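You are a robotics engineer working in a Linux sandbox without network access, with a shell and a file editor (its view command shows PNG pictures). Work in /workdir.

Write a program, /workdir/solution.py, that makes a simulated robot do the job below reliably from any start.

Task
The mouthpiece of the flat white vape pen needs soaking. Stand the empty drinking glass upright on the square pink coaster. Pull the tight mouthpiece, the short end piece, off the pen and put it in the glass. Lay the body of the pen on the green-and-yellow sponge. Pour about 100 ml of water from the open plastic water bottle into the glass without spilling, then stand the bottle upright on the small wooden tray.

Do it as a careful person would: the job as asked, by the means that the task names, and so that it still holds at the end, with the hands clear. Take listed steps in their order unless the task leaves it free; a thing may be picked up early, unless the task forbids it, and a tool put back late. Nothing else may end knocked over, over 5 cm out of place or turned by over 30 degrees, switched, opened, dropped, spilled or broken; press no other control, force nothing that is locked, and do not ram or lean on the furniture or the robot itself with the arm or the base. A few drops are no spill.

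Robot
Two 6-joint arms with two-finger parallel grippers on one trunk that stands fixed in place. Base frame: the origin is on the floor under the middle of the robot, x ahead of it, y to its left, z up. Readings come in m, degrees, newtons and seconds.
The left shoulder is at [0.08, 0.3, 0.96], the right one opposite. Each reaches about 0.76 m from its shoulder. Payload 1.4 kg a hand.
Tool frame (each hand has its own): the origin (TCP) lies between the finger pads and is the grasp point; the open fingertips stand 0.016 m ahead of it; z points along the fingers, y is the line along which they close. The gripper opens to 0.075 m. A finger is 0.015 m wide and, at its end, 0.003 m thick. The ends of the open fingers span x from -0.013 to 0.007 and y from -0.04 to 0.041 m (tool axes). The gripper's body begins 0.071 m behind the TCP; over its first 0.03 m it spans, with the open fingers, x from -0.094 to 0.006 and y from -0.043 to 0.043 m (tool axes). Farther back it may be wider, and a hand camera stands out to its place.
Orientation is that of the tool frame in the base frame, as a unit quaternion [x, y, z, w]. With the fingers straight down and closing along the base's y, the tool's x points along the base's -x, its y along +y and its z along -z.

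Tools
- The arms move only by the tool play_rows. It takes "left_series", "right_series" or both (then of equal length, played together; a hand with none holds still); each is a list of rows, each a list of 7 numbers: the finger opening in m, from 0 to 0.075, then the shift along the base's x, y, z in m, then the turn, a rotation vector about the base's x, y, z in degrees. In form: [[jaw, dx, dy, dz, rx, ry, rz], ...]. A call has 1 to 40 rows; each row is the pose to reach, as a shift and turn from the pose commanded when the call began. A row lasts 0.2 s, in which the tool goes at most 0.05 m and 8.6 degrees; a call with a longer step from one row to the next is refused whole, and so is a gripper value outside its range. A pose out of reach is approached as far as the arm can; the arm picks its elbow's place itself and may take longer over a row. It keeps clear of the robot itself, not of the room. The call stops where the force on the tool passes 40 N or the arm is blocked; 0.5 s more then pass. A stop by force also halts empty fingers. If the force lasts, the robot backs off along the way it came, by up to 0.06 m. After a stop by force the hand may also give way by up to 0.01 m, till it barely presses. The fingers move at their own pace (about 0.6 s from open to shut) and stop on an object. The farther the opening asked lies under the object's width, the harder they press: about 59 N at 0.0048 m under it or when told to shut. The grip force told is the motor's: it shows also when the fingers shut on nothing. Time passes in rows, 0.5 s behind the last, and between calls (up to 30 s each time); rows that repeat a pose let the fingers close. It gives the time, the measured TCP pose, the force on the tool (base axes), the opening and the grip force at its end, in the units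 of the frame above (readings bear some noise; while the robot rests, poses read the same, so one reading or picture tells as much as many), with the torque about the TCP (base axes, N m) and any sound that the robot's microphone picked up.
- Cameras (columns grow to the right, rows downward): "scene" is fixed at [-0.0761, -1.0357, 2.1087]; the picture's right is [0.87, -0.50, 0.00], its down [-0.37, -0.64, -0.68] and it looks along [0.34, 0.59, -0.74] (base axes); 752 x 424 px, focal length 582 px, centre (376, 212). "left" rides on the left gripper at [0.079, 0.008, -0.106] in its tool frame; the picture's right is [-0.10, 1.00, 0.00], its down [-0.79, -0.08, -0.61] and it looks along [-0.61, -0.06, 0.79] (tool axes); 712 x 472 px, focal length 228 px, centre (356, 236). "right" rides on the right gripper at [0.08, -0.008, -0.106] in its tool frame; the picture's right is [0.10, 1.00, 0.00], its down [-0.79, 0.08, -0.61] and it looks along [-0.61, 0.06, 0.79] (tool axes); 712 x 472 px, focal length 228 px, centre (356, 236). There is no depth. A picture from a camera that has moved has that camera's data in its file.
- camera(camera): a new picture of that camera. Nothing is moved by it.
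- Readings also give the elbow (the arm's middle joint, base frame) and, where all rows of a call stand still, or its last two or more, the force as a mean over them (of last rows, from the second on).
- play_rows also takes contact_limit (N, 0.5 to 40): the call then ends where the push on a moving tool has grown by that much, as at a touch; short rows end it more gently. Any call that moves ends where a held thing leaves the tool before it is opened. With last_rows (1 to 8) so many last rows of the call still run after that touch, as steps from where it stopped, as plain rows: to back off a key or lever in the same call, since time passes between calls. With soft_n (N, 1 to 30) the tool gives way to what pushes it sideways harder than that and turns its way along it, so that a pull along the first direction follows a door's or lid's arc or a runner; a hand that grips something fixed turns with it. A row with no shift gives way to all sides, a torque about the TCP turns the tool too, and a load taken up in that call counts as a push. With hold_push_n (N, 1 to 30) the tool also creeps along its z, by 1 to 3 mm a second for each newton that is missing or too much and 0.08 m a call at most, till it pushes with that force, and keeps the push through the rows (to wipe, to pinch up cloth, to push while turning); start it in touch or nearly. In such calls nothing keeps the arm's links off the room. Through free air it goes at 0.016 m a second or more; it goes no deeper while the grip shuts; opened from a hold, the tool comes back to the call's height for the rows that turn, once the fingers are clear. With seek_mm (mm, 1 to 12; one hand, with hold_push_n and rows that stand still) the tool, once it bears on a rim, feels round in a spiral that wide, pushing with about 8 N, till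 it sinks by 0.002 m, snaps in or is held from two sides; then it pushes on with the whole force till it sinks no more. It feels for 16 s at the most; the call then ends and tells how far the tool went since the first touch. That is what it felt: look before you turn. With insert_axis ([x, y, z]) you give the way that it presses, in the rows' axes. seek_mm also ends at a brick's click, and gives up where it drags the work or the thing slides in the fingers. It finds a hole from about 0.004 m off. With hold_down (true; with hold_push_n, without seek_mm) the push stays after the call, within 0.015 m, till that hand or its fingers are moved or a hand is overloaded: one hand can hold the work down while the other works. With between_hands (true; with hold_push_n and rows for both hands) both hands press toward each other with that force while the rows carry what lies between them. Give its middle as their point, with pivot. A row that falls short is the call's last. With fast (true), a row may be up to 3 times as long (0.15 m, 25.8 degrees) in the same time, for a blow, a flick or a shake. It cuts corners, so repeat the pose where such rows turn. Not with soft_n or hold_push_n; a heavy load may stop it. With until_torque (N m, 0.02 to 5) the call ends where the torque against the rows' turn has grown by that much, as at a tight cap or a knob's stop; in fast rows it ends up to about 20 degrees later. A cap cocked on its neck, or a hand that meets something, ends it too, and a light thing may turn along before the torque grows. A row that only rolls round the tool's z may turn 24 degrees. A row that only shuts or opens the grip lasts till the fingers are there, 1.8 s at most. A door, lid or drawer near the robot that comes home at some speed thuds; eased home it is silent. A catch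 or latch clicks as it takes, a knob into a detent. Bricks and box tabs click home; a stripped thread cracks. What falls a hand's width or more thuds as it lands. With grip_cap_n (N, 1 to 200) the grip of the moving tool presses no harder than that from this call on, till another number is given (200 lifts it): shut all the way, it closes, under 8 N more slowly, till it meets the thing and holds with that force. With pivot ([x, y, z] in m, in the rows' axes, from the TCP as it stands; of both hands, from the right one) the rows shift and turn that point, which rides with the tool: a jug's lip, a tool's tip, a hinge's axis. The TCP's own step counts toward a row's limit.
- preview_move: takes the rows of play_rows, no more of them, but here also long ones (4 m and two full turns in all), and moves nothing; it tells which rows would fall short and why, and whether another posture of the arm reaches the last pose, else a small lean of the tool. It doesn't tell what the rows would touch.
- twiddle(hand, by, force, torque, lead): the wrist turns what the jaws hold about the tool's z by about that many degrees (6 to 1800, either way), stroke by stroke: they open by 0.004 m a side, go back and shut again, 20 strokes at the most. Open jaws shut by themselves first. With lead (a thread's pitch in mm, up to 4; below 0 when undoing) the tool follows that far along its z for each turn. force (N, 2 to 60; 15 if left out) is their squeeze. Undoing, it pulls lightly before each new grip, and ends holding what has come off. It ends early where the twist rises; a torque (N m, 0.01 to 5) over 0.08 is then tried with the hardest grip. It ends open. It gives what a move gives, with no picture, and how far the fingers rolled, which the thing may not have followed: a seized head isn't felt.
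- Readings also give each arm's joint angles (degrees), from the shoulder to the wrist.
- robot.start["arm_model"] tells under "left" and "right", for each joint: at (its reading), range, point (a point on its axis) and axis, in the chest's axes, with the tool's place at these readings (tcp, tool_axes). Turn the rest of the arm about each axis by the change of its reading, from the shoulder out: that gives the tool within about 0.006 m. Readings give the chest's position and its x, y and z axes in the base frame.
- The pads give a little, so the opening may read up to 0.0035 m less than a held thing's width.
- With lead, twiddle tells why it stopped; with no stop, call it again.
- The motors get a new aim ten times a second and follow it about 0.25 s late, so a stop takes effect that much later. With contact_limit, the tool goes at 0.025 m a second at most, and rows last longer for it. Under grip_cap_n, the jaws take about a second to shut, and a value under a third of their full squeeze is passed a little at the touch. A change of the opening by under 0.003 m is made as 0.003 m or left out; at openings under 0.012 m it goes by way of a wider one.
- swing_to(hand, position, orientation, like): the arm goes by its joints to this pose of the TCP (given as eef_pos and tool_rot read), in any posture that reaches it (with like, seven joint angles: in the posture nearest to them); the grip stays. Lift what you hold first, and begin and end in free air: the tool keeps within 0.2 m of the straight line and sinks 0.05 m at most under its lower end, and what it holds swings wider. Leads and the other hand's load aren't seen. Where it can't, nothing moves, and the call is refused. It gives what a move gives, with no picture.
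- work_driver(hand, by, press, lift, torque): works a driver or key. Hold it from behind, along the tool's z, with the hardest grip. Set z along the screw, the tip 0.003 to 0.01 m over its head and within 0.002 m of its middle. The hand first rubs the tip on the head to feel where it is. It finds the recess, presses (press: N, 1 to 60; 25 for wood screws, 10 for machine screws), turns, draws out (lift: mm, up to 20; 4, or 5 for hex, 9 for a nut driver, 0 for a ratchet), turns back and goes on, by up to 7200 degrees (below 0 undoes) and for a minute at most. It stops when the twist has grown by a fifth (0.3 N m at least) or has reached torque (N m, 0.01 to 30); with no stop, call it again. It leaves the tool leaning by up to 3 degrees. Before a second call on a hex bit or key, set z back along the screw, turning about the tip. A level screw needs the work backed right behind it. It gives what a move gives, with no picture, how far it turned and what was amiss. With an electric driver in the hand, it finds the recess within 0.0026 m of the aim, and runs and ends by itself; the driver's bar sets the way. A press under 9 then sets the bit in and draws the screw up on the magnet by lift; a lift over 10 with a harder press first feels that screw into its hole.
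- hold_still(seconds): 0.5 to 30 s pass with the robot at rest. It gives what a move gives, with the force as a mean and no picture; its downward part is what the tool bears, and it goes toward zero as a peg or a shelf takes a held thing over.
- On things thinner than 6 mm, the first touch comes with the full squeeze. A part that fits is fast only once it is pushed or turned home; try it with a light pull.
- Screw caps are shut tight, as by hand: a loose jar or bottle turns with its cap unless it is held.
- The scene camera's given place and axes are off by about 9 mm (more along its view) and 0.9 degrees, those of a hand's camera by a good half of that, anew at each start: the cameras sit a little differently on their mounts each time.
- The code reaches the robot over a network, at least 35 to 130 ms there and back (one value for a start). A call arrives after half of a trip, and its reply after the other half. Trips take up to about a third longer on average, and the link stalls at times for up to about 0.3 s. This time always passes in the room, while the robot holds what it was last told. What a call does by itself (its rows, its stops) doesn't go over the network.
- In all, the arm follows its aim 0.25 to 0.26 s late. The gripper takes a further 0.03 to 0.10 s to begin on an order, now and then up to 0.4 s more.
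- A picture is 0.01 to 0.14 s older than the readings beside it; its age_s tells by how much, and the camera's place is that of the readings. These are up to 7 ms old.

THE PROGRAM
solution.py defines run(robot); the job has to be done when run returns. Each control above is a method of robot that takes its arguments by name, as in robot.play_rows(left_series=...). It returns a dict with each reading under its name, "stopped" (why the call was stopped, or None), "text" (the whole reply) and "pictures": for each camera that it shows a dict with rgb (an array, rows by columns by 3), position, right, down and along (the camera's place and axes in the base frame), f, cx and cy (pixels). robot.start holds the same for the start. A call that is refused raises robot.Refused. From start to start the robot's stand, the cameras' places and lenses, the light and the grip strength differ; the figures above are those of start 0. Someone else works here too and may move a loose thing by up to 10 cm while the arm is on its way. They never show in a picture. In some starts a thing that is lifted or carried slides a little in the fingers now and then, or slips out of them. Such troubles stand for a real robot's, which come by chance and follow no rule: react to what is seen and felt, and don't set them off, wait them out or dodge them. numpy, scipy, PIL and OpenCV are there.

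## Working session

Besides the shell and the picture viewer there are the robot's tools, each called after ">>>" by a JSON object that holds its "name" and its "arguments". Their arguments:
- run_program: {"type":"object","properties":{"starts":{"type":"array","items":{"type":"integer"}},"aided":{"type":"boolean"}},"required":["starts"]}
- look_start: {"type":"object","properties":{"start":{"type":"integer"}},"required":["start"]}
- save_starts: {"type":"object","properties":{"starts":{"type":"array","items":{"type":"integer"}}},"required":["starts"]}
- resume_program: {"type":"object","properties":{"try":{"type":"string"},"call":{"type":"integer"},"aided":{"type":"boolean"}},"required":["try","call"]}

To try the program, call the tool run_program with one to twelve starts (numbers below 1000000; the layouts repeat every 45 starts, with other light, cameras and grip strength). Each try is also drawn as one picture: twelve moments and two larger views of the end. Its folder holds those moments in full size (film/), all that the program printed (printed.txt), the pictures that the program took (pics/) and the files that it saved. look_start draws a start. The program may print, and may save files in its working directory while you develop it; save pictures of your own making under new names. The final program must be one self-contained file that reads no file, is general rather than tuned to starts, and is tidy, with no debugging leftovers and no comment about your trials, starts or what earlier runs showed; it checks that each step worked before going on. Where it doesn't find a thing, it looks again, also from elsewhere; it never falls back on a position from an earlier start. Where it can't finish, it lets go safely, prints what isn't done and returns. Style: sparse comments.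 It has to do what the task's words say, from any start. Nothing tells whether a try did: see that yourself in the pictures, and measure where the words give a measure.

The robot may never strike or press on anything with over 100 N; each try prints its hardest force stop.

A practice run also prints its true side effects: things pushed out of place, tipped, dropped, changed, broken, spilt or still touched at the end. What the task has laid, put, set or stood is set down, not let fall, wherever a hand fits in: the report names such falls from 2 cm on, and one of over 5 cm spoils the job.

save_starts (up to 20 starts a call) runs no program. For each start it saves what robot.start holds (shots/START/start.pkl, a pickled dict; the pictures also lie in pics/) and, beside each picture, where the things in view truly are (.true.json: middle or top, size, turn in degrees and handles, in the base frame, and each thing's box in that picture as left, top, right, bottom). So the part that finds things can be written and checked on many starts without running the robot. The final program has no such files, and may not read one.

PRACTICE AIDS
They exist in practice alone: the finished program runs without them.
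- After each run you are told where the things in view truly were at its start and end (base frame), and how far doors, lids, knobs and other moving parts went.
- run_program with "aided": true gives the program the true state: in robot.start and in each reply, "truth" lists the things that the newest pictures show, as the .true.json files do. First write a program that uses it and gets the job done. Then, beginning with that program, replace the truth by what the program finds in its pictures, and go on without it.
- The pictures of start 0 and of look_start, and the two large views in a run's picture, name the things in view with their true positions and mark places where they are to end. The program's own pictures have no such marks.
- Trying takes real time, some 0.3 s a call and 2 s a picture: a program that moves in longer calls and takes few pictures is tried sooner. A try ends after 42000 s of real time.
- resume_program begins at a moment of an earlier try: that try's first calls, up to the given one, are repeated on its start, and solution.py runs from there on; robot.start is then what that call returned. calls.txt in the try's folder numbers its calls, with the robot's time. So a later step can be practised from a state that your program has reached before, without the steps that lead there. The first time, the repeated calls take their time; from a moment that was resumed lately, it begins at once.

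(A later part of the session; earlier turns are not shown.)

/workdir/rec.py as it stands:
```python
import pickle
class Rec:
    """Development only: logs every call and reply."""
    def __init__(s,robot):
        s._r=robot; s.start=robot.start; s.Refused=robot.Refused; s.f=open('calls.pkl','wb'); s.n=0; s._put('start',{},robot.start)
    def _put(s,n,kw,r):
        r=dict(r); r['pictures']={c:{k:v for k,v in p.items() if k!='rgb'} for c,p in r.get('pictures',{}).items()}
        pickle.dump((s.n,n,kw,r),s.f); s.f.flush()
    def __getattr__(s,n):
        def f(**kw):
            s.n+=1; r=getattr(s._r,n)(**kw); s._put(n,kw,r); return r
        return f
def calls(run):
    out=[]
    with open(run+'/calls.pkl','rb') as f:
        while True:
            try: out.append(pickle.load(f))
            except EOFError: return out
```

```bash
cd /workdir && cat t69.py && cat p4_find.py
```

```text
import glob,numpy as np,cv2,main as m,sys
from main import *
def mkview(D,rgb):
    v=object.__new__(m.View); v.rgb=rgb; v.f=float(D['f']); v.centre=D['centre']; v.camera=D['camera']; v.free=D['free']
    smooth = cv2.GaussianBlur(rgb.astype(np.float32), (0, 0), 0.6) + 6
    bright = smooth.sum(2); logs = np.log(smooth / np.median(smooth[bright >= np.percentile(bright, 70)], 0))
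    v.shade, v.tint = logs.mean(2), (logs[..., 0] - logs[..., 1]) + 1j * (logs[..., 2] - logs[..., 1]); return v
def change_since(dry, view):
    before, after = (np.log(cv2.GaussianBlur(v.rgb.astype(np.float32), (0, 0), 0.6) + 6) for v in (dry, view))
    sound = (np.maximum(before, after).max(2) < np.log(245)) & (before.mean(2) > np.log(80)) & (view.free > 0)
    gain = np.median((after - before)[sound], 0)
    ceiling = np.log(250) + np.minimum(gain, 0)
    return (np.minimum(after, ceiling) - np.minimum(before + gain, ceiling)).astype(np.float32)
def wet_new(view,dry,foot):
    pixels = view.project(foot + np.array([circle(radius, FLOOR) for radius in np.linspace(0.01, 0.028, 7)]))
    red, green, blue = (sample(part, pixels) for part in cv2.split(cv2.GaussianBlur(change_since(dry, view), (0, 0), 1.2)))
    return np.median(np.hypot(red-green, blue-green))
def level_new(view,dry,foot):
    red, green, blue = cv2.split(change_since(dry, view))
    cue = (blue - red) / 0.08 - (red + green + blue) / 0.9
    heights = np.arange(FLOOR, 0.075, 0.0005)
    arc = np.array([level(heading(foot - view.camera[:3, 3]) + angle) for angle in range(-60, 61, 5)])
    wall = foot + (glass_radius(heights) - 0.002)[:, None, None] * arc + heights[:, None, None] * Z
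    profile = np.clip(np.median(sample(cue, view.project(wall)), 1), -0.5, 1.5)
    edges = np.convolve(profile, np.repeat([-1, 1], 6) / 6, 'valid')
    return heights[6 + edges.argmax()], edges.max()
def series(D,gains,wetf,levf,thr=.028):
    V=[mkview(D,np.uint8(np.clip(im*g,0,255))) for im,g in zip(D['rgb'],gains)]; dry=V[0]; out=[]; started=False
    for v in V[1:]:
        w=wetf(v,V[0],D['foot']); l,c=levf(v,dry,D['foot']); out.append((float(w),l,c))
        if w>thr: started=True
        if not started: dry=v
    return out
def report(name,D,S,ref=None):
    k=next((i for i,s in enumerate(ref or S) if s[0]>.028),len(S))
    d=S[:max(k-1,1)]; w=S[k+1:]
    print(name,'dry wet<=%.3f clar<=%.2f'%(max(s[0] for s in d),max(s[2] for s in d)),'| wet>=%.3f'%min([s[0] for s in w] or [0]),' '.join('%d'%round(1000*s[1]) if s[2]>.22 else '?' for s in S[k:][-12:]),'clar %.2f'%S[-1][2])
if __name__=='__main__':
  for f in sorted(glob.glob('/tmp/pour_*.npz')):
    D=dict(np.load(f)); n=len(D['rgb']); name=f[10:-4].replace('start','')
    if n>50: continue
    S=series(D,np.ones(n),wet_new,level_new); report(name+' plain',D,S)
    top=np.percentile(D['rgb'][0].max(2),65); g=255/top*(1+.12*np.cos(np.arange(n)*.9))
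    if '144' not in name: report(name+' burnt',D,series(D,g,wet_new,level_new),S)
    else: print(S)


# ---------------------------------------------------------------- things

BODY, CAP = 0.083, 0.025  # lengths of the pen's body and of its mouthpiece
PAD = 0.032  # height of the sponge
FLOOR = 0.012  # thickness of the glass's base


def coloured(hue, strength):
    def cue(view):
        off = np.angle(view.tint * np.exp(-1j * np.radians(hue)), deg=True)
        vivid = np.interp(np.abs(view.tint) / strength, [0, 1, 2.8, 4], [0, 1, 1, 0])
        return (vivid * np.exp(-(off / 28) ** 2) * (view.shade > -2.1)).astype(np.float32)
    return cue


def thin_lines(view):
    return np.tanh(cv2.morphologyEx(view.shade, cv2.MORPH_BLACKHAT, np.ones((5, 5), np.uint8)) / 0.25)


def fine_detail(view):
    """Faint edges, with all that is dark, coloured or harsh, and what borders on it, blanked out."""
    smooth = cv2.GaussianBlur(view.shade, (0, 0), 0.7)
    detail = cv2.GaussianBlur(np.abs(smooth - cv2.GaussianBlur(smooth, (0, 0), 2)), (0, 0), 1.5)
    blank = cv2.dilate(np.uint8((np.abs(view.tint) > 0.2) | (view.shade < -1.3) | (detail > 0.15)), np.ones((9, 9), np.uint8))
    return np.where(blank, 9, np.tanh(detail / 0.04))


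def circle(radius, z=0, count=36):
    angles = np.linspace(0, 2 * np.pi, count, endpoint=False)
    return np.c_[radius * np.cos(angles), radius * np.sin(angles), np.full(count, z)]


def lattice(*axes):
    return np.stack(np.meshgrid(*axes, indexing='ij'), -1)


def rectangle(back, front, width, margin):
    """Pairs of points just inside and outside a rectangle's sides."""
    corners = np.array([(back, -width / 2, 0), (front, -width / 2, 0), (front, width / 2, 0), (back, width / 2, 0)])
    pairs = []
    for a, b in zip(corners, np.roll(corners, -1, 0)):
        spots = a + np.linspace(0.15, 0.85, int(3 + 80 * np.linalg.norm(b - a)))[:, None] * (b - a)
        inward = np.cross(Z, unit(b - a))
        pairs.append(np.stack([spots + margin * inward, spots - margin * inward], 1))
    return np.concatenate(pairs)


def respond(step, contrast):
    """How well a step in a cue fits the contrast expected: it saturates, and far too strong a step is something else."""
    return np.tanh(step / contrast) * (step < 9 * contrast)


class Thing:
    """How a thing looks: pairs of points round a level face of it, with its cue stronger at the first of each pair."""
    guesses = 3

    def __init__(self, name, height, cue, pairs, period, least, bulk, contrast=1, free=(1, 1, 0, 0, 0, 1)):
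        self.name, self.height, self.cue, self.pairs, self.free = name, height, cue, pairs, free
        self.period, self.least, self.bulk = period, least, np.reshape(bulk, (-1, 3))
        self.contrast = np.broadcast_to(contrast, len(pairs(1))).astype(np.float32)

    def moved(self, old, new):
        """How far two places of the thing are apart; a degree of turn counts as a millimetre."""
        turned = wrap(heading(new[:3, 0]) - heading(old[:3, 0]), self.period) if self.period else 0
        return max(np.linalg.norm((new - old)[:2, 3]), 0.001 * abs(turned))

    def patterns(self, chart):
        """What a rough search looks for: a map, a pair of points on it, and the contrast between them."""
        return zip(itertools.repeat(chart), self.pairs(1.6), self.contrast)

    def search(self, views, centre, reach, step=0.002):
        """The likeliest poses on a level map round centre."""
        pad = int(np.linalg.norm(self.pairs(2), axis=2).max() / step) + 2
        size = 2 * np.round(np.array(reach) / step).astype(int) + 1
        xs, ys = (c + step * (np.arange(n + 2 * pad) - n // 2 - pad) for c, n in zip(centre, size))
        grid = lattice(xs, ys, centre[2] + self.height)[:, :, 0]
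        total, weight = 0, 1e-6
        for view in views:
            pixels = view.project(grid)
            seen = sample(view.free, pixels) / np.square(grid - view.camera[:3, 3]).sum(2)
            total, weight = total + seen * sample(self.cue(view), pixels), weight + seen
        angles = np.arange(0, self.period or 1, 5)
        turns, scores = matrix(np.outer(np.radians(angles), Z)), np.zeros((len(angles), *size), np.float32)
        for chart, pair, contrast in self.patterns(np.where(weight > 1e-3, total / weight, np.nan).astype(np.float32)):
            for score, R in zip(scores, turns):
                ends = [chart[a:a + size[0], b:b + size[1]] for a, b, _ in pad + np.round(pair @ R.T / step).astype(int)]
                score += np.nan_to_num(respond(ends[0] - ends[1], contrast))
        peaks = np.argwhere(scores == ndimage.maximum_filter(scores, 9, mode=('wrap', 'nearest', 'nearest')))
        peaks = peaks[np.argsort(-scores[tuple(peaks.T)])[:self.guesses]]
        return [pose([xs[i + pad], ys[j + pad], centre[2]], turn(Z, angles[k])) for k, i, j in peaks]

    def find(self, views, centre, reach, expected=None):
        """The best matching pose near centre, or None; the expected pose gets the benefit of the doubt."""
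        place, quality = max((self.fit(views, start) for start in self.search(views, centre, reach)), key=lambda fit: fit[1])
        if expected is not None:
            near = self.fit(views, expected)
            place, quality = near if near[1] > 0.88 * quality else (place, quality)
        return place if quality > self.least else None

    def seen(self, view, place):
        """The pairs where a camera sees the thing's edges, in the thing's axes."""
        return self.pairs(1) + self.height * Z

    def fit(self, views, start, free=None):
        """Refine a pose by the free shifts and turns in its own axes; gives it and how well it matches."""
        sights = [(view, self.seen(view, start).reshape(-1, 3)) for view in views]
        sights = [(view, points, self.cue(view)) for view, points in sights
                  if sample(view.free, view.project(apply(start, points))).mean() > 0.3]
        if not sights:
            return start, 0

        def measure(trials):
            turns, total, weight = matrix(trials[:, 3:]).transpose(0, 2, 1), 0, 0
            for view, points, cue in sights:
                moved = apply(start, points @ turns + trials[:, None, :3])
                pixels = view.project(moved)
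                values, seen = sample(cue, pixels), sample(view.free, pixels)
                seen = seen[:, ::2] * seen[:, 1::2] / np.square(moved[0].mean(0) - view.camera[:3, 3]).sum()
                total, weight = total + seen * respond(values[:, ::2] - values[:, 1::2], self.contrast), weight + seen
            return (total / np.maximum(weight, 1e-6)).sum(1) / np.maximum((weight > 0).sum(1), 0.6 * len(self.contrast))

        best, quality = climb(measure, np.zeros(6), np.multiply(free or self.free, [0.002] * 3 + [0.035] * 3))
        return start @ pose(best[:3], matrix(best[3:])), quality


class Box(Thing):
    """Of one colour all over, so its outline runs along the foot of the near sides and the top of the far ones."""

    def seen(self, view, place):
        pairs = self.pairs(1)
        far = ((pairs[:, 1] - pairs[:, 0]) * (apply(inv(place), view.camera[:3, 3]) - pairs[:, 0])).sum(1) < 0
        return pairs + self.bulk[:, 2].max() * far[:, None, None] * Z


def rim_pairs(scale):
    return np.concatenate([np.stack([circle(0.0385), circle(0.0385 + side * 0.003 * scale)], 1) for side in (1, -1)])


def ring_pairs(_):
    return np.concatenate([np.stack([circle(0.0145, count=16), circle(0.0145 + out, up, 16)], 1)
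                           for out, up in ((0.012, 0), (0, 0.012), (0, -0.012))])


def label_pairs(scale):
    """The neck ring and the label's green band, seen along x."""
    sides = [[(-0.004, side * 0.029, z), (-0.004, side * 0.033, z)] for side in (1, -1) for z in np.linspace(0.062, 0.071, 8)]
    hem = [[0.031 * level(angle) + z * Z for z in (0.061, 0.057)] for angle in np.linspace(130, 230, 20)]
    return np.concatenate([ring_pairs(scale) + 0.195 * Z, sides, hem])


class Pen(Thing):
    """White on white, so its faint outline is backed by the dark charging port at its rear and by the mouthpiece's seam."""
    guesses = 12

    def __init__(self, name, front):
        port = [[(-BODY, y + aside, up - 0.003), (-BODY, y, -0.003)] for y in np.linspace(-0.003, 0.003, 5)
                for aside, up in ((0, 0.0035), (0, -0.0035), (np.copysign(0.008, y) - y, 0))]
        self.front = front
        super().__init__(name, 0.009, lambda view: view.shade, lambda scale: np.concatenate([self.outline(0.002 * scale), port]),
                         360, 0.4, slab(BODY, 0.022, 0.012) - BODY / 2 * X, [0.08] * len(self.outline(0)) + [0.3] * len(port))

    def outline(self, margin):
        return rectangle(-BODY, self.front, 0.021, margin)

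    def patterns(self, chart):
        lines = -cv2.morphologyEx(np.nan_to_num(chart), cv2.MORPH_BLACKHAT, np.ones((5, 5), np.uint8))
        seam = [[(x, y, 0), (0, y, 0)] for x in (-0.005, 0.005) for y in np.linspace(-0.008, 0.008, 7 if self.front else 0)]
        edges = list(np.stack([self.outline(0.004)[:, 0], self.outline(0.0015)[:, 1]], 1)) + seam
        return [(chart, pair, 0.08) for pair in self.outline(0.003)] + [(lines, np.array(pair), 0.04) for pair in edges]

    def fit(self, views, start, free=None):
        place, quality = super().fit(views, start, free)
        top = apply(place, lattice(np.arange(-8, 9), np.arange(-7, 8, 2), 11.5)[:, :, 0] / 1000)
        steep = [view for view in views if unit((view.camera - place)[:3, 3])[2] > 0.7]
        profiles = [sample(view.shade, view.project(top)).mean(1) for view in steep if sample(view.free, view.project(top)).all()]
        if self.front and profiles:
            grooves = [(np.minimum(profile[:-8], profile[8:]) - profile[4:-4]).max() for profile in profiles]
            quality *= 0.6 + 0.4 * np.tanh(max(np.percentile(grooves, 70), 0) / 0.08)
        return place, quality


def slab(length, width, height):
    return lattice(np.linspace(-length / 2, length / 2, 12), np.linspace(-width / 2, width / 2, 9), height)


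def bottle_radius(height):
    return np.interp(height, [0.125, 0.185, 0.195, 0.21], [0.032, 0.014, 0.016, 0.012])


def glass_radius(height):
    return np.interp(height, [0, 0.092], [0.033, 0.04])


COASTER = Thing('coaster', 0.002, coloured(20, 0.14), lambda s: rectangle(-0.045, 0.045, 0.09, 0.004), 90, 0.2, slab(0.1, 0.1, 0))
SPONGE = Thing('sponge', 0.029, coloured(213, 0.3), lambda s: rectangle(-0.045, 0.045, 0.06, 0.006), 180, 0.3,
               slab(0.09, 0.06, PAD))
TRAY = Box('tray', 0.008, coloured(-52, 0.4), lambda s: rectangle(-0.06, 0.06, 0.08, 0.003 * s), 180, 0.3, slab(0.12, 0.08, 0.012))
GLASS = Thing('glass', 0.091, thin_lines, rim_pairs, 0, 0.2, [circle(glass_radius(h), h, 60) for h in np.linspace(0, 0.092, 24)],
              free=(1, 1, 1, 0, 0, 0))
BOTTLE = Thing('bottle', 0.195, coloured(-72, 0.7), ring_pairs, 0, 0.1,
               [circle(bottle_radius(h), h, 20) for h in np.linspace(0, 0.213, 18)], free=(1, 1, 0, 0, 0, 0))
LABEL = Thing('label', 0, lambda view: BOTTLE.cue(view) + coloured(-141, 0.6)(view), label_pairs, 0, 0.2, [],
              free=(1, 1, 1, 0, 0, 0))
PEN, PEN_BODY = Pen('pen', CAP), Pen('body of the pen', 0)
MOUTHPIECE = Thing('mouthpiece', 0.007, fine_detail, lambda s: np.stack([circle(0.011), circle(0.03)], 1), 0, 0.6, [], 0.4,
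                   free=(1, 1, 0, 0, 0, 0))
THINGS = (COASTER, SPONGE, TRAY, GLASS, BOTTLE, PEN)


def seen_along(view, place):
    """A round thing's place, turned so that its x points away from the camera."""
    return pose(place[:3, 3], turn(Z, heading(place[:3, 3] - view.camera[:3, 3])))


def by_label(view, place):
    """The bottle's place with its distance settled by the label, which the thin neck ring leaves open."""
    ray = unit(apply(place, BOTTLE.height * Z) - view.camera[:3, 3])
    fits = [(*LABEL.fit([view], shifted(seen_along(view, place), step * ray)), step) for step in (0, 0.012, -0.012)]
    closer, quality, _ = max(fits, key=lambda fit: fit[1] - 4 * abs(fit[2]))
    return closer if quality > 0.25 else place


class Mark:
    """A pattern on a held thing as the hand's camera saw it at the grip; it shows how the thing has slid since."""

    def __init__(self, cue, spots, view, hold):
        self.cue, self.hold, self.slide = cue, hold, np.zeros(3)
        self.spots = spots[sample(view.free, view.project(apply(view.tool @ hold, spots))) > 0]
        self.pattern = self.read(view, self.image(view, 1), self.slide[None])[0]

    def image(self, view, blur):
        return cv2.GaussianBlur((self.cue(view) * view.free).astype(np.float32), (0, 0), blur)

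    def read(self, view, image, slides):
        values = sample(image, view.project(apply(view.tool @ self.hold, self.spots + slides[:, None])))
        return unit(values - values.mean(1, keepdims=True) + 1e-9)

    def find(self, view):
        """The thing's pose in the tool's axes, how far it has slid, and how well the pattern matches there."""
        grid = lattice(np.arange(-0.024, 0.017, 0.004), 0, np.arange(-0.051, 0.016, 0.003)).reshape(-1, 3)
        rough, image = grid[(self.read(view, self.image(view, 2.5), grid) @ self.pattern).argmax()], self.image(view, 1)
        near, far = (climb(lambda slides: self.read(view, image, slides) @ self.pattern, start, [step, 0, step])
                     for start, step in ((self.slide, 0.0005), (rough, 0.002)))
        self.slide, quality = far if far[1] > near[1] + 0.08 else near
        return self.hold @ pose(self.slide), np.linalg.norm(self.slide), quality


FOOT_MARK = thin_lines, np.vstack([circle(radius, 0.012, 60) for radius in np.arange(0.025, 0.037, 0.001)])
LABEL_MARK = (lambda view: np.tanh(-3 * (view.tint.real + view.tint.imag)),
              np.array([0.031 * level(angle) + z * Z for angle in range(130, 231, 4) for z in np.arange(0.052, 0.114, 0.0015)]))


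def table_height(points):
    """The lowest crowded layer among the points in front of the robot."""
    heights = points[points[:, 0] < 0.95, 2]
    levels = np.arange(0.6, 0.9, 0.001)
    crowd = (np.abs(heights - levels[:, None]) < 0.005).sum(1)
    return np.median(heights[np.abs(heights - levels[np.argmax(crowd > 0.6 * crowd.max())]) < 0.008])


def dark_clutter(views, table):
    """Places over the table that look black from all sides and don't float."""
    grid = lattice(np.arange(0.25, 0.85, 0.008), np.arange(-0.6, 0.6, 0.008), table + np.arange(0.006, 0.12, 0.008))
    seen = dark = 0
    for view in views:
        pixels = view.project(grid)
        free = sample(view.free, pixels).astype(int)
        seen, dark = seen + free, dark + free * (sample(view.shade, pixels) < -1.1)
    black = (seen >= 4) & (dark >= 0.9 * seen)
    black[:np.argmax((dark < 0.5 * seen)[:, :, 0].mean(1) > 0.5) + 1] = False
    return grid[black & (np.cumsum(~black, 2) < 7)]


def is_wet(view, dry, foot):
    """Whether water has dulled the pink of the coaster under the glass since the dry picture."""
    change = (view.tint - dry.tint).astype(np.complex64)
    pixels = view.project(foot + np.array([circle(radius, FLOOR) for radius in np.linspace(0.01, 0.028, 7)]))
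    red, blue = (sample(cv2.GaussianBlur(part, (0, 0), 1.2), pixels) for part in (change.real, change.imag))
    return np.median(np.hypot(red, blue)) > 0.028


def water_level(view, dry, foot):
    """Up to what height the glass's far wall has turned darker and bluer than in the dry picture, and how clear that edge is."""
    change = view.tint - dry.tint
    cue = ((dry.shade - view.shade) / 0.3 + (change.imag - change.real) / 0.08).astype(np.float32)
    heights = np.arange(FLOOR, 0.075, 0.0005)
    arc = np.array([level(heading(foot - view.camera[:3, 3]) + angle) for angle in range(-60, 61, 5)])
    wall = foot + (glass_radius(heights) - 0.002)[:, None, None] * arc + heights[:, None, None] * Z
    profile = np.clip(np.median(sample(cue, view.project(wall)), 1), -0.5, 1.5)
    edges = np.convolve(profile, np.repeat([-1, 1], 6) / 6, 'valid')
    return heights[6 + edges.argmax()], edges.max()


def holds_mouthpiece(view, foot):
    """Whether something white lies on the glass's floor, over the pink of the coaster."""
    pixels = view.project(foot + np.array([circle(radius, 0.021) for radius in np.linspace(0.004, 0.027, 9)]))
    pink = sample((view.tint * np.exp(-1j * np.radians(20))).real.astype(np.float32), pixels)
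    shade, seen = sample(view.shade, pixels), sample(view.free, pixels) > 0
    white = (pink < 0.4 * np.percentile(pink[seen], 75)) & (shade > np.percentile(shade[seen], 25) + 0.2)
    return white[seen].mean()


def lies_on_sponge(view, body, sponge):
    """Whether the pen's body hides the sponge's green where it should lie."""
    green = SPONGE.cue(view)
    covered = sample(green, view.project(apply(body, slab(0.05, 0.012, 0.012)[:, :, 0] - BODY / 2 * X)))
    around = sample(green, view.project(apply(sponge, slab(0.08, 0.05, PAD)[:, :, 0])))
    return covered.mean() / np.percentile(around, 80)
```

```bash
cd /workdir && cat p6_job.py && cat devrun.py && cat build.sh sol_dev.py
```

```text
# ---------------------------------------------------------------- the job

SWINGS = (0, 15, -15, 30, -30, 45, -45, 60, -60)
MAT = 0.004  # height of the coaster's top and of the tray's floor
LIP = 0.21
BOTTLE_GRIP = 26
ATTEMPTS = 9
FILL = 0.0425  # 100 ml stand this high over the glass's foot
# The right hand's pose on the mouthpiece, in the pen's axes: end on, closing on the flat faces.
END_ON = pose([0.028, 0, 0.006], np.transpose([-Y, Z, -X]))


def round_balls(heights, radius):
    return np.c_[np.outer(heights, Z), radius(np.array(heights))]


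def flat_balls(back, front):
    return np.linspace([back + 0.01, 0, 0.008, 0.011], [front - 0.01, 0, 0.008, 0.011], 6)


def spun(T, point, degrees):
    """A pose turned about the upright through a point."""
    return pose(point, turn(Z, degrees)) @ pose(-point) @ T


class Job(Cell):

    def __init__(self, robot):
        super().__init__(robot)
        self.pulled = self.filled = False
        self.dry, self.foot = {}, None  # the left camera's pictures before the water came, by tilt, and the glass's place in them
        self.water, self.brink = 0, np.inf  # the level so far, and the tilt at which the flow began

    # ------------------------------------------------------------ glass and bottle

    def in_hand(self, thing):
        """A round thing's pose in the right tool's axes, with its y along the line on which the fingers close."""
        tool = self.right.pose
        return inv(tool) @ pose(self.where[thing][:3, 3], turn(Z, heading(np.cross(tool[:3, 1], Z))))

    def pick_glass(self):
        """Pinch the rim at its side."""
        arm = self.right

        def grasps():
            rim, coaster = self.where[GLASS][:3, 3] + 0.092 * Z, self.where[COASTER][:3, 3] + 0.092 * Z
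            for pitch, swing, side in itertools.product((30, 36, 42, 48, 54), SWINGS[:5], (1, -1)):
                grip = pose([-0.005, side * 0.038, -0.012], turn(X, -4 * side) @ facing(0, pitch))
                there = pose(coaster + 0.04 * Z, turn(Z, arm.bearing(coaster))) @ grip
                grasp = pose(rim, turn(Z, arm.bearing(rim) + swing)) @ grip
                yield [there, backed(grasp, 0.13), shifted(backed(grasp, 0.03), 0.025 * Z), grasp]

        if COASTER not in self.where:
            self.search(arm, COASTER)
        self.rig.grip(arm, 0.04)
        self.go(arm, self.approach(arm, GLASS, lambda: self.choose(arm, grasps(), 0.04, [GLASS])[1:]), exact=True, speed=0.06)
        hold = self.in_hand(GLASS)
        self.take(arm, Load(GLASS, hold, round_balls([0.035, 0.055], glass_radius), 0.005, arm.pose @ hold), 45)
        self.lift(arm, FOOT_MARK, 0.013, 0.025, 2.5)

    def pick_bottle(self):
        """Grip it gently round its middle. It will hide the tray from its hand's camera, so that is looked at first."""
        arm = self.right

        def grasps():
            foot = self.where[BOTTLE][:3, 3]
            for pitch, swing in itertools.product((72, 66, 60), SWINGS):
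                grasp = pose(foot, turn(Z, arm.bearing(foot) + swing)) @ pose([0.006, 0, 0.092], facing(0, pitch))
                yield [backed(grasp, 0.15), backed(grasp, 0.08), grasp]

        self.rig.grip(arm, OPEN)
        self.inspect(arm, TRAY)
        grasp = self.approach(arm, BOTTLE, lambda: self.choose(arm, grasps(), OPEN, [BOTTLE]))
        self.go(arm, backed(grasp, 0.06), exact=True, speed=0.05)
        self.go(arm, grasp, speed=0.05)
        hold = self.in_hand(BOTTLE)
        hold[1, 3] = 0
        self.take(arm, Load(BOTTLE, hold, round_balls(np.r_[0.03:0.2:0.015], bottle_radius), 0.06, arm.pose @ hold), BOTTLE_GRIP)
        self.lift(arm, LABEL_MARK, 0.02, 0.028, 3.3)

    def over(self, base, height):
        """The right hand's poses with its round load upright over the middle of a base, and on it."""
        arm, middle = self.right, np.r_[self.where[base][:2, 3], self.table + MAT]
        upright = pose(middle) @ inv(arm.load.hold)
        goals = (spun(upright, middle, arm.bearing(middle) + swing - heading(np.cross(upright[:3, 1], Z))) for swing in SWINGS)
        return self.choose(arm, ([shifted(goal, height * Z), goal] for goal in goals), arm.opening, [base])

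    def stands_on(self, thing, base):
        if self.glance(self.right, thing) >= ASTRAY:
            self.search(self.right, thing)
        return thing.moved(self.where[base], self.where[thing]) < 0.022

    def glass_on_coaster(self):
        arm = self.right
        if not arm.load:
            self.pick_glass()
        self.approach(arm, COASTER, lambda: self.over(COASTER, 0.022), [COASTER], 0.06)
        self.lower(arm, self.over(COASTER, 0.022)[1])
        self.release(arm, 0.03, self.table + MAT)
        self.retreat(arm)
        if not self.stands_on(GLASS, COASTER):
            raise Retry('the glass stands off the coaster')

    def bottle_on_tray(self):
        """The left camera checks that the tray has stayed put during the pouring; if not, the bottle is taken anew."""
        arm = self.right
        if arm.load:
            self.travel(arm, self.over(TRAY, 0.03)[0], [TRAY], 0.06)
            self.face(self.left, self.where[TRAY][:3, 3], (0.2, 0.24, 0.28, 0.32), (35, 45, 55), (0, 12, -12), 0.05)
            known = self.where[TRAY]
            if self.glance(self.left, TRAY) > 0.013:
                self.park(self.left)
                self.put_back(arm)
                raise Retry('the tray has been moved')
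            self.where[TRAY] = known
        else:
            self.park(self.left)
            self.pick_bottle()
            self.travel(arm, self.over(TRAY, 0.03)[0], [TRAY], 0.06)
        self.follow(arm)
        self.lower(arm, self.over(TRAY, 0.03)[1])
        self.release(arm, OPEN, self.table + MAT)
        self.retreat(arm)
        self.park(self.left)
        if not self.stands_on(BOTTLE, TRAY):
            raise Retry('the bottle stands off the tray')

    # ------------------------------------------------------------ pen

    def take_flat(self, arm, thing, balls, width, **options):
        """Shut the fingers on a flat thing, which centres it between them, and lift it."""
        seen = inv(arm.pose) @ self.where[thing]
        hold = pose(seen[:3, 3] * [1, 0, 1], turn(Y, np.degrees(np.arctan2(seen[0, 2], seen[2, 2]))))
        self.take(arm, Load(thing, hold, balls, width, arm.pose @ hold), **options)
        self.go(arm, shifted(arm.pose, 0.035 * Z), speed=0.06)

    def pick_pen(self, thing):
        """Grip the pen or its body by the narrow sides, the fingers leaning toward the mouthpiece's end."""
        arm = self.left

        def grasps():
            for pitch, back in itertools.product((38, 30, 20, 8), (0.04, 0.032, 0.05)):
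                grasp = self.where[thing] @ pose([-back, 0, 0.017], facing(0, pitch))
                yield [backed(grasp, 0.13), backed(grasp, 0.06), grasp]

        self.rig.grip(arm, 0.04)
        self.lower(arm, self.approach(arm, thing, lambda: self.choose(arm, grasps(), 0.04, [thing])))
        self.take_flat(arm, thing, flat_balls(-BODY, thing.front), 0.022)

    def pick_mouthpiece(self):
        """Pick it up after a fall, with the fingers wide enough for any way that it may lie."""
        arm = self.right
        self.search(arm, MOUTHPIECE)
        spot = self.where[MOUTHPIECE][:3, 3]
        grasps = (pose(spot, turn(Z, arm.bearing(spot) + swing)) @ pose([-0.005, 0, 0.017], facing(0, pitch))
                  for swing in SWINGS for pitch in (25, 15, 5))
        above, grasp = self.choose(arm, ([backed(grasp, 0.08), grasp] for grasp in grasps), 0.055)
        self.rig.grip(arm, 0.055)
        self.travel(arm, above)
        self.lower(arm, grasp)
        self.take_flat(arm, MOUTHPIECE, np.array([(0, 0, 0.008, 0.012)]), 0.012, leeway=0.023)

    def pull_mouthpiece(self):
        left, right = self.rig.arms
        pen = left.load

        def meetings():
            for height, y in itertools.product((0.19, 0.23, 0.27), (0, 0.05)):
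                place = pose([0.46, y, self.table + height], turn(Z, -110) @ turn(Y, -15) @ turn(X, 35))
                yield [left.sprung(place @ inv(pen.hold), -force * place[:3, 0]) for force in (0, 15, 30, 40)]

        holding = self.choose(left, meetings(), left.opening, [right], wanted=0.03)[0]
        self.rig.grip(right, 0.04)
        self.travel(right, backed(holding @ pen.hold @ END_ON, 0.12))
        self.travel(left, holding)
        self.go(right, backed(left.pose @ pen.hold @ END_ON, 0.04), speed=0.08)
        self.go(right, left.pose @ pen.hold @ END_ON, exact=True, speed=0.06)
        sponge = self.where[SPONGE][:3, 3] if SPONGE in self.where else pen.refuge[:3, 3]
        refuge = pose(sponge + 0.055 * Z, facing(right.bearing(sponge), 35)) @ inv(END_ON)
        balls = np.array([(0.006, y, 0.006, 0.008) for y in (-0.005, 0.005)])
        self.take(right, Load(MOUTHPIECE, inv(END_ON), balls, 0.012, refuge))
        axis, held = (left.pose @ pen.hold)[:3, 0], {left: left.pose, right: right.pose}
        self.rig.heard = ''
        for force in range(3, 52, 3):
            stop = self.rig.move(held, pushes={left: -force * axis, right: force * axis})
            apart = (right.pose - held[right] - left.pose + held[left])[:3, 3] @ axis > 0.015
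            if stop or apart:
                break
        if stop or apart:
            left.push = right.push = np.zeros(3)
        self.pulled = 'pop' in self.rig.heard or (apart and not self.lost(left) and not self.lost(right))
        if not self.pulled:
            self.rig.move({arm: arm.pose for arm in held}, pushes={arm: np.zeros(3) for arm in held})
            right.load = None
            self.rig.grip(right, 0.04)
            self.go(right, backed(right.pose, 0.1))
            raise Retry('the mouthpiece did not come off')
        left.load = Load(PEN_BODY, pen.hold, flat_balls(-BODY, 0), pen.width, pen.refuge)
        self.go(right, backed(right.pose, 0.03))

    def mouthpiece_in_glass(self):
        arm = self.right

        def dips():
            foot = self.where[GLASS][:3, 3]
            ahead = arm.bearing(foot)
            for height, pitch, out in itertools.product(np.r_[0.04:0.08:0.003], range(20, 48, 4), np.r_[-0.006:0.022:0.002]):
                dip = pose(foot + out * level(ahead) + height * Z, facing(ahead, pitch))
                above = pose(foot + 0.13 * Z, facing(ahead, 46))
                yield [backed(above, 0.08), above, dip]

        if not self.pulled:
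            if self.left.load:
                self.put_back(self.left)
            self.pick_pen(PEN)
            self.pull_mouthpiece()
        if self.left.load:
            self.travel(self.left, shifted(self.left.load.refuge @ inv(self.left.load.hold), 0.035 * Z))
        if not arm.load:
            if self.soaks(-25, 25):
                return self.park(arm)
            self.pick_mouthpiece()
        jaw = arm.opening + 0.007
        dip = self.approach(arm, GLASS, lambda: self.choose(arm, dips(), jaw, wanted=0.011))
        self.go(arm, shifted(dip, 0.025 * Z), exact=True, speed=0.05)
        self.go(arm, dip, exact=True, speed=0.03)
        self.release(arm, jaw, self.table)
        self.go(arm, [shifted(dip, 0.04 * Z), backed(shifted(dip, 0.07 * Z), 0.05)], speed=0.05)
        if not self.stands_on(GLASS, COASTER):
            self.attempt(self.glass_on_coaster)
        if not self.soaks(None):
            raise Retry('the mouthpiece is not seen in the glass')
        return self.park(arm)

    def soaks(self, *swings):
        """Whether the right camera sees the mouthpiece in the glass, from where it is (None) or from the given sides."""
        for swing in swings:
            if swing is not None:
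                middle = self.where[GLASS][:3, 3] + 0.05 * Z
                self.face(self.right, middle, (0.12, 0.16, 0.2), (30, 40, 20), (swing, swing / 2), 0.04)
                self.glance(self.right, GLASS)
            if holds_mouthpiece(self.look(self.right), self.where[GLASS][:3, 3]) > 0.07:
                return True
        return False

    def body_on_sponge(self):
        arm = self.left

        def rests():
            sponge = self.where[SPONGE]
            ahead = arm.bearing(sponge[:3, 3])
            for swing in sorted(SWINGS, key=lambda swing: abs(wrap(ahead + swing - heading(sponge[:3, 0]), 180))):
                rest = pose(sponge[:3, 3] + PAD * Z, turn(Z, ahead + swing)) @ pose(BODY / 2 * X) @ inv(arm.load.hold)
                yield [backed(shifted(rest, 0.03 * Z), 0.08), shifted(rest, 0.03 * Z), rest]

        if not arm.load:
            self.pick_pen(PEN_BODY)
        self.lower(arm, self.approach(arm, SPONGE, lambda: self.choose(arm, rests(), 0.032, [SPONGE])))
        self.release(arm, 0.032, self.table + PAD)
        self.go(arm, [shifted(arm.pose, 0.03 * Z), backed(shifted(arm.pose, 0.03 * Z), 0.08)], speed=0.06)
        if lies_on_sponge(self.look(arm), self.where[PEN_BODY], self.where[SPONGE]) > 0.6:
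            self.where[PEN_BODY][2, 3] = self.table
            raise Retry("the pen's body is not seen on the sponge")

    # ------------------------------------------------------------ pouring

    def tipped(self, yaw, aside, tilt):
        """The right hand's pose with the bottle tilted toward the glass, its lip just clear of the rim."""
        toward = level(yaw + aside)
        back = np.interp(tilt, [0, 30, 45, 60], [0.1, 0.042, 0.02, 0.016])
        up = np.interp(tilt, [0, 30, 45, 60, 75, 90], [0.231, 0.218, 0.191, 0.156, 0.133, 0.124])
        lip = self.where[GLASS][:3, 3] - back * toward + up * Z
        return pose(lip, turn(np.cross(Z, toward), tilt) @ turn(Z, yaw)) @ pose(-LIP * Z) @ inv(self.right.load.hold)

    def water_in_glass(self):
        arm = self.right
        if self.filled:
            return
        if not self.dry:
            self.face(self.left, self.where[GLASS][:3, 3], (0.15, 0.18, 0.22), (45, 38, 30), (0, -15, 15, -30), 0.03)
        if not arm.load:
            self.pick_bottle()
        if not self.dry and not self.stays(self.left, GLASS):
            self.put_back(arm)
            self.park(self.left)
            self.glass_on_coaster()
            raise Retry('the glass has been moved')
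        ahead = arm.bearing(self.where[GLASS][:3, 3])
        ways = [(ahead + swing, aside) for aside in (55, 45, 65) for swing in (-15, 0, -30, 15, -45, 30)]
        options = [[self.tipped(*way, tilt) for tilt in range(0, 106, 15)] for way in ways]
        arc = self.choose(arm, options, arm.opening, wanted=0.012)
        way = next(way for way, option in zip(ways, options) if option is arc)
        self.travel(arm, arc[0], speed=0.06)
        try:
            self.carry(arm, [self.tipped(*way, tilt) for tilt in (15, 30, 40)])
            self.fill(way)
            self.filled = True
        finally:
            if not self.lost(arm):
                tilts = np.arange(lean(arm.pose @ arm.load.hold) // 15 * 15, 40, -15)
                self.go(arm, [arm.pose] + [self.tipped(*way, tilt) for tilt in tilts], speed=0.06)
                if not arm.load.slipped:
                    self.carry(arm, [self.tipped(*way, tilt) for tilt in (30, 15, 0) if tilt < lean(arm.pose @ arm.load.hold)])

    def gauge(self, tilt):
        """The water's height in the glass by the left camera, against a dry picture in which the bottle cast the same shadow."""
        view = self.look(self.left)
        starts = (shifted(seen_along(view, self.where[GLASS]), up * Z) for up in (0, -0.003, 0.003))
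        glass, quality = max((GLASS.fit([view], start, (0, 0.5, 0.5, 0, 0, 0)) for start in starts), key=lambda fit: fit[1])
        if quality < 0.1:
            self.dry = {}
            raise Retry('the glass is not under the bottle')
        if not self.dry:
            self.dry, self.foot = {tilt: view}, glass[:3, 3]
        water, clarity = water_level(view, self.dry[min(self.dry, key=lambda other: abs(other - tilt))], self.foot)
        wet = is_wet(view, self.dry[min(self.dry)], self.foot)
        if clarity > (0.22 if wet else 0.5):
            return water
        if not wet and tilt < self.brink:
            self.dry[tilt] = view
        return FLOOR * wet

    def fill(self, way):
        """Tilt by small steps while the level is watched; pause to read it calm, and top up if need be."""
        arm, tilt = self.right, 40
        self.gauge(tilt)
        for _ in range(4):
            rise = 0
            while self.water + 0.5 * rise < FILL - 0.002:
                if tilt > 110:
                    raise Failed('the bottle gives too little water')
                if rise < 0.0015:
                    self.follow(arm)
                    coarse, fine = np.interp(tilt, [45, 75], [5, 2]), np.interp(FILL - self.water, [0.006, 0.014], [0.5, 1])
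                    tilt += coarse if tilt < self.brink else fine
                self.go(arm, self.tipped(*way, tilt))
                rise = max(self.gauge(tilt) - self.water, 0)
                if rise and not self.water:
                    self.brink = tilt
                self.water += rise
            self.go(arm, self.tipped(*way, tilt - 12), spin=40)
            self.rig.wait(1.5)
            self.water, tilt = max(self.gauge(tilt - 12), self.water - 0.004), tilt - 1
            if self.water > FILL - 0.003:
                return
        raise Failed('the level in the glass stays too low')

    # ------------------------------------------------------------ troubles

    def recover(self):
        """Back away from a load that has left the fingers, and set down one that has slipped in them."""
        for arm in self.rig.arms:
            if self.lost(arm):
                arm.push = np.zeros(3)
                self.release(arm, min(arm.load.width + 0.025, OPEN), self.table)
                self.retreat(arm)
            elif arm.load and arm.load.slipped:
                self.put_back(arm)

    def attempt(self, step):
        for left in reversed(range(ATTEMPTS)):
            try:
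                self.recover()
                return step()
            except Retry:
                if not left:
                    raise

    def withdraw(self, arm):
        """Set down whatever the hand still holds, and take it away."""
        if arm.load:
            self.put_back(arm)
        if self.where:
            self.park(arm)


def run(robot):
    job = Job(robot)
    steps = [('looking over the table', job.survey),
             ('standing the glass on the coaster', job.glass_on_coaster),
             ('putting the mouthpiece in the glass', job.mouthpiece_in_glass),
             ("laying the pen's body on the sponge", job.body_on_sponge),
             ('pouring the water', job.water_in_glass),
             ('standing the bottle on the tray', job.bottle_on_tray)]
    try:
        while steps:
            job.attempt(steps[0][1])
            steps.pop(0)
        print(f'Done; the water stands {1000 * job.water:.0f} mm over the foot of the glass')
    except Exception as trouble:
        print(f'Not done: {", ".join(name for name, _ in steps)} ({trouble})')
    for arm in (job.right, job.left):
        try:
            job.attempt(lambda: job.withdraw(arm))
        except Exception as trouble:
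            print(f'Not done: taking the {arm.name} hand clear ({trouble})')
"""Development only: runs main.run with logging."""
import resource,sys,time,traceback,pickle,numpy as np
import main as m
from rec import Rec
np.set_printoptions(precision=1,suppress=True,linewidth=200)
def fmt(T): return '(%.0f %.0f %.0f h%.0f)'%(*(1000*T[:3,3]),m.heading(T[:3,0]))
def go(robot,body=None):
    R=Rec(robot); f=open('log.txt','w'); VIEWS=[]; S={}
    def log(*a): print(f'[{R.n}]',*a,file=f,flush=True)
    m.log=log
    def wrap(cls,name,after):
        old=getattr(cls,name)
        def new(self,*a,**k):
            r=old(self,*a,**k); after(self,r,*a,**k); return r
        setattr(cls,name,new)
    Q=[]
    wrap(m.Arm,'read',lambda s,r,reply:setattr(s,'force',np.array(reply[s.name+'_ft_force'])))
    def dump():
        j=S["job"]; loads=[a.load for a in j.rig.arms]
        for a in j.rig.arms: a.load=None
        pickle.dump((j.rig.arms,VIEWS,{t.name:T for t,T in j.where.items()},{k:v for k,v in j.__dict__.items() if isinstance(v,(float,np.ndarray))}),open('views.pkl','wb'))
        for a,l in zip(j.rig.arms,loads): a.load=l
    wrap(m.Thing,'fit',lambda s,r,*a,**k:Q.append(round(float(r[1]),2)))
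    def found(s,r,views,*a,**k): log('find',s.name,len(views),None if r is None else fmt(r),sorted(Q)[::-1][:4]); Q.clear()
    wrap(m.Thing,'find',found)
    def looked(s,v,arm):
        v.n=R.n; w=object.__new__(m.View); w.__dict__.update({k:x for k,x in v.__dict__.items() if k not in('rgb','shade','tint','free')}); VIEWS.append(w); v.twin=w
        if hasattr(S['job'],'clutter') and S['job'].clutter is not None and R.n%10<2: dump()
    wrap(m.Rig,'look',looked)
    LAG=[]
    def moved(s,r,routes,**k):
        if S['job'].table is None: return
        for arm,g in routes.items():
            n=len(g) if isinstance(g,list) else 1; g=g[-1] if isinstance(g,list) else g
            log('move',arm.name[0],n,(1000*arm.pose[:3,3]).round(),'off',1000*(arm.pose-g)[:3,3],'%.1f'%m.gap(arm.pose,g)[1],'F',arm.force.round(),'o%.1f'%(1000*arm.opening),(r or '')[:150])
    wrap(m.Rig,'move',moved)
    wrap(m.Rig,'grip',lambda s,r,arm,*a,**k:log('grip',arm.name[0],a,'o%.1f'%(1000*arm.opening),(1000*arm.pose[:3,3]).round(),'F',arm.force.round()))
    wrap(m.Cell,'__init__',lambda s,r,*a:S.update(job=s))
    wrap(m.Cell,'glance',lambda s,r,arm,t:log('glance',t.name,'%.0f'%(1000*r),(1000*s.where[t][:3,3]).round()))
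    def marked(s,r,view): log('slide %.0f q%.2f'%(1000*r[1],r[2]),1000*s.slide[[0,2]],0)
    wrap(m.Mark,'find',marked)
    for name in('holds_mouthpiece','lies_on_sponge'):
        def w(old,name):
            def new(*a): r=old(*a); log(name,round(float(r),4)); return r
            return new
        setattr(m,name,w(getattr(m,name),name))
    def fail_init(s,*a): Exception.__init__(s,*a); log('RECOVER' if isinstance(s,m.Retry) else 'FAILED',*a)
    m.Failed.__init__=fail_init
    ow,oi=m.water_level,m.is_wet; W={}
    def wl(*a): W['l']=ow(*a); return W['l']
    def iw(*a): r=oi(*a); log('water_level',round(W['l'][0],4),round(W['l'][1],2),r); return r
    m.water_level,m.is_wet=wl,iw
    wrap(m.Job,'gauge',lambda s,r,t:log('tilt',round(t,1)))
    wrap(m.Job,'pull_mouthpiece',lambda s,r:log('pull',0))
    oc=m.calibrate
    def cal(arms,views):
        r=oc(arms,views)
        for v in views: v.twin.camera,v.twin.tool=v.camera,v.tool
        log('cal',len(r[0]),round(r[1],2),[np.degrees(a.offset) for a in arms]); return r
    m.calibrate=cal
    try: (body or m.run)(R)
    except Exception: log(traceback.format_exc()); print(traceback.format_exc()[-200:])
    dump(); log('memory',resource.getrusage(resource.RUSAGE_SELF).ru_maxrss//1024)
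cd /workdir; cat p[0-9]_*.py > main.py
import sys; sys.path.insert(0,'/workdir')
import devrun
def run(robot): devrun.go(robot)
```

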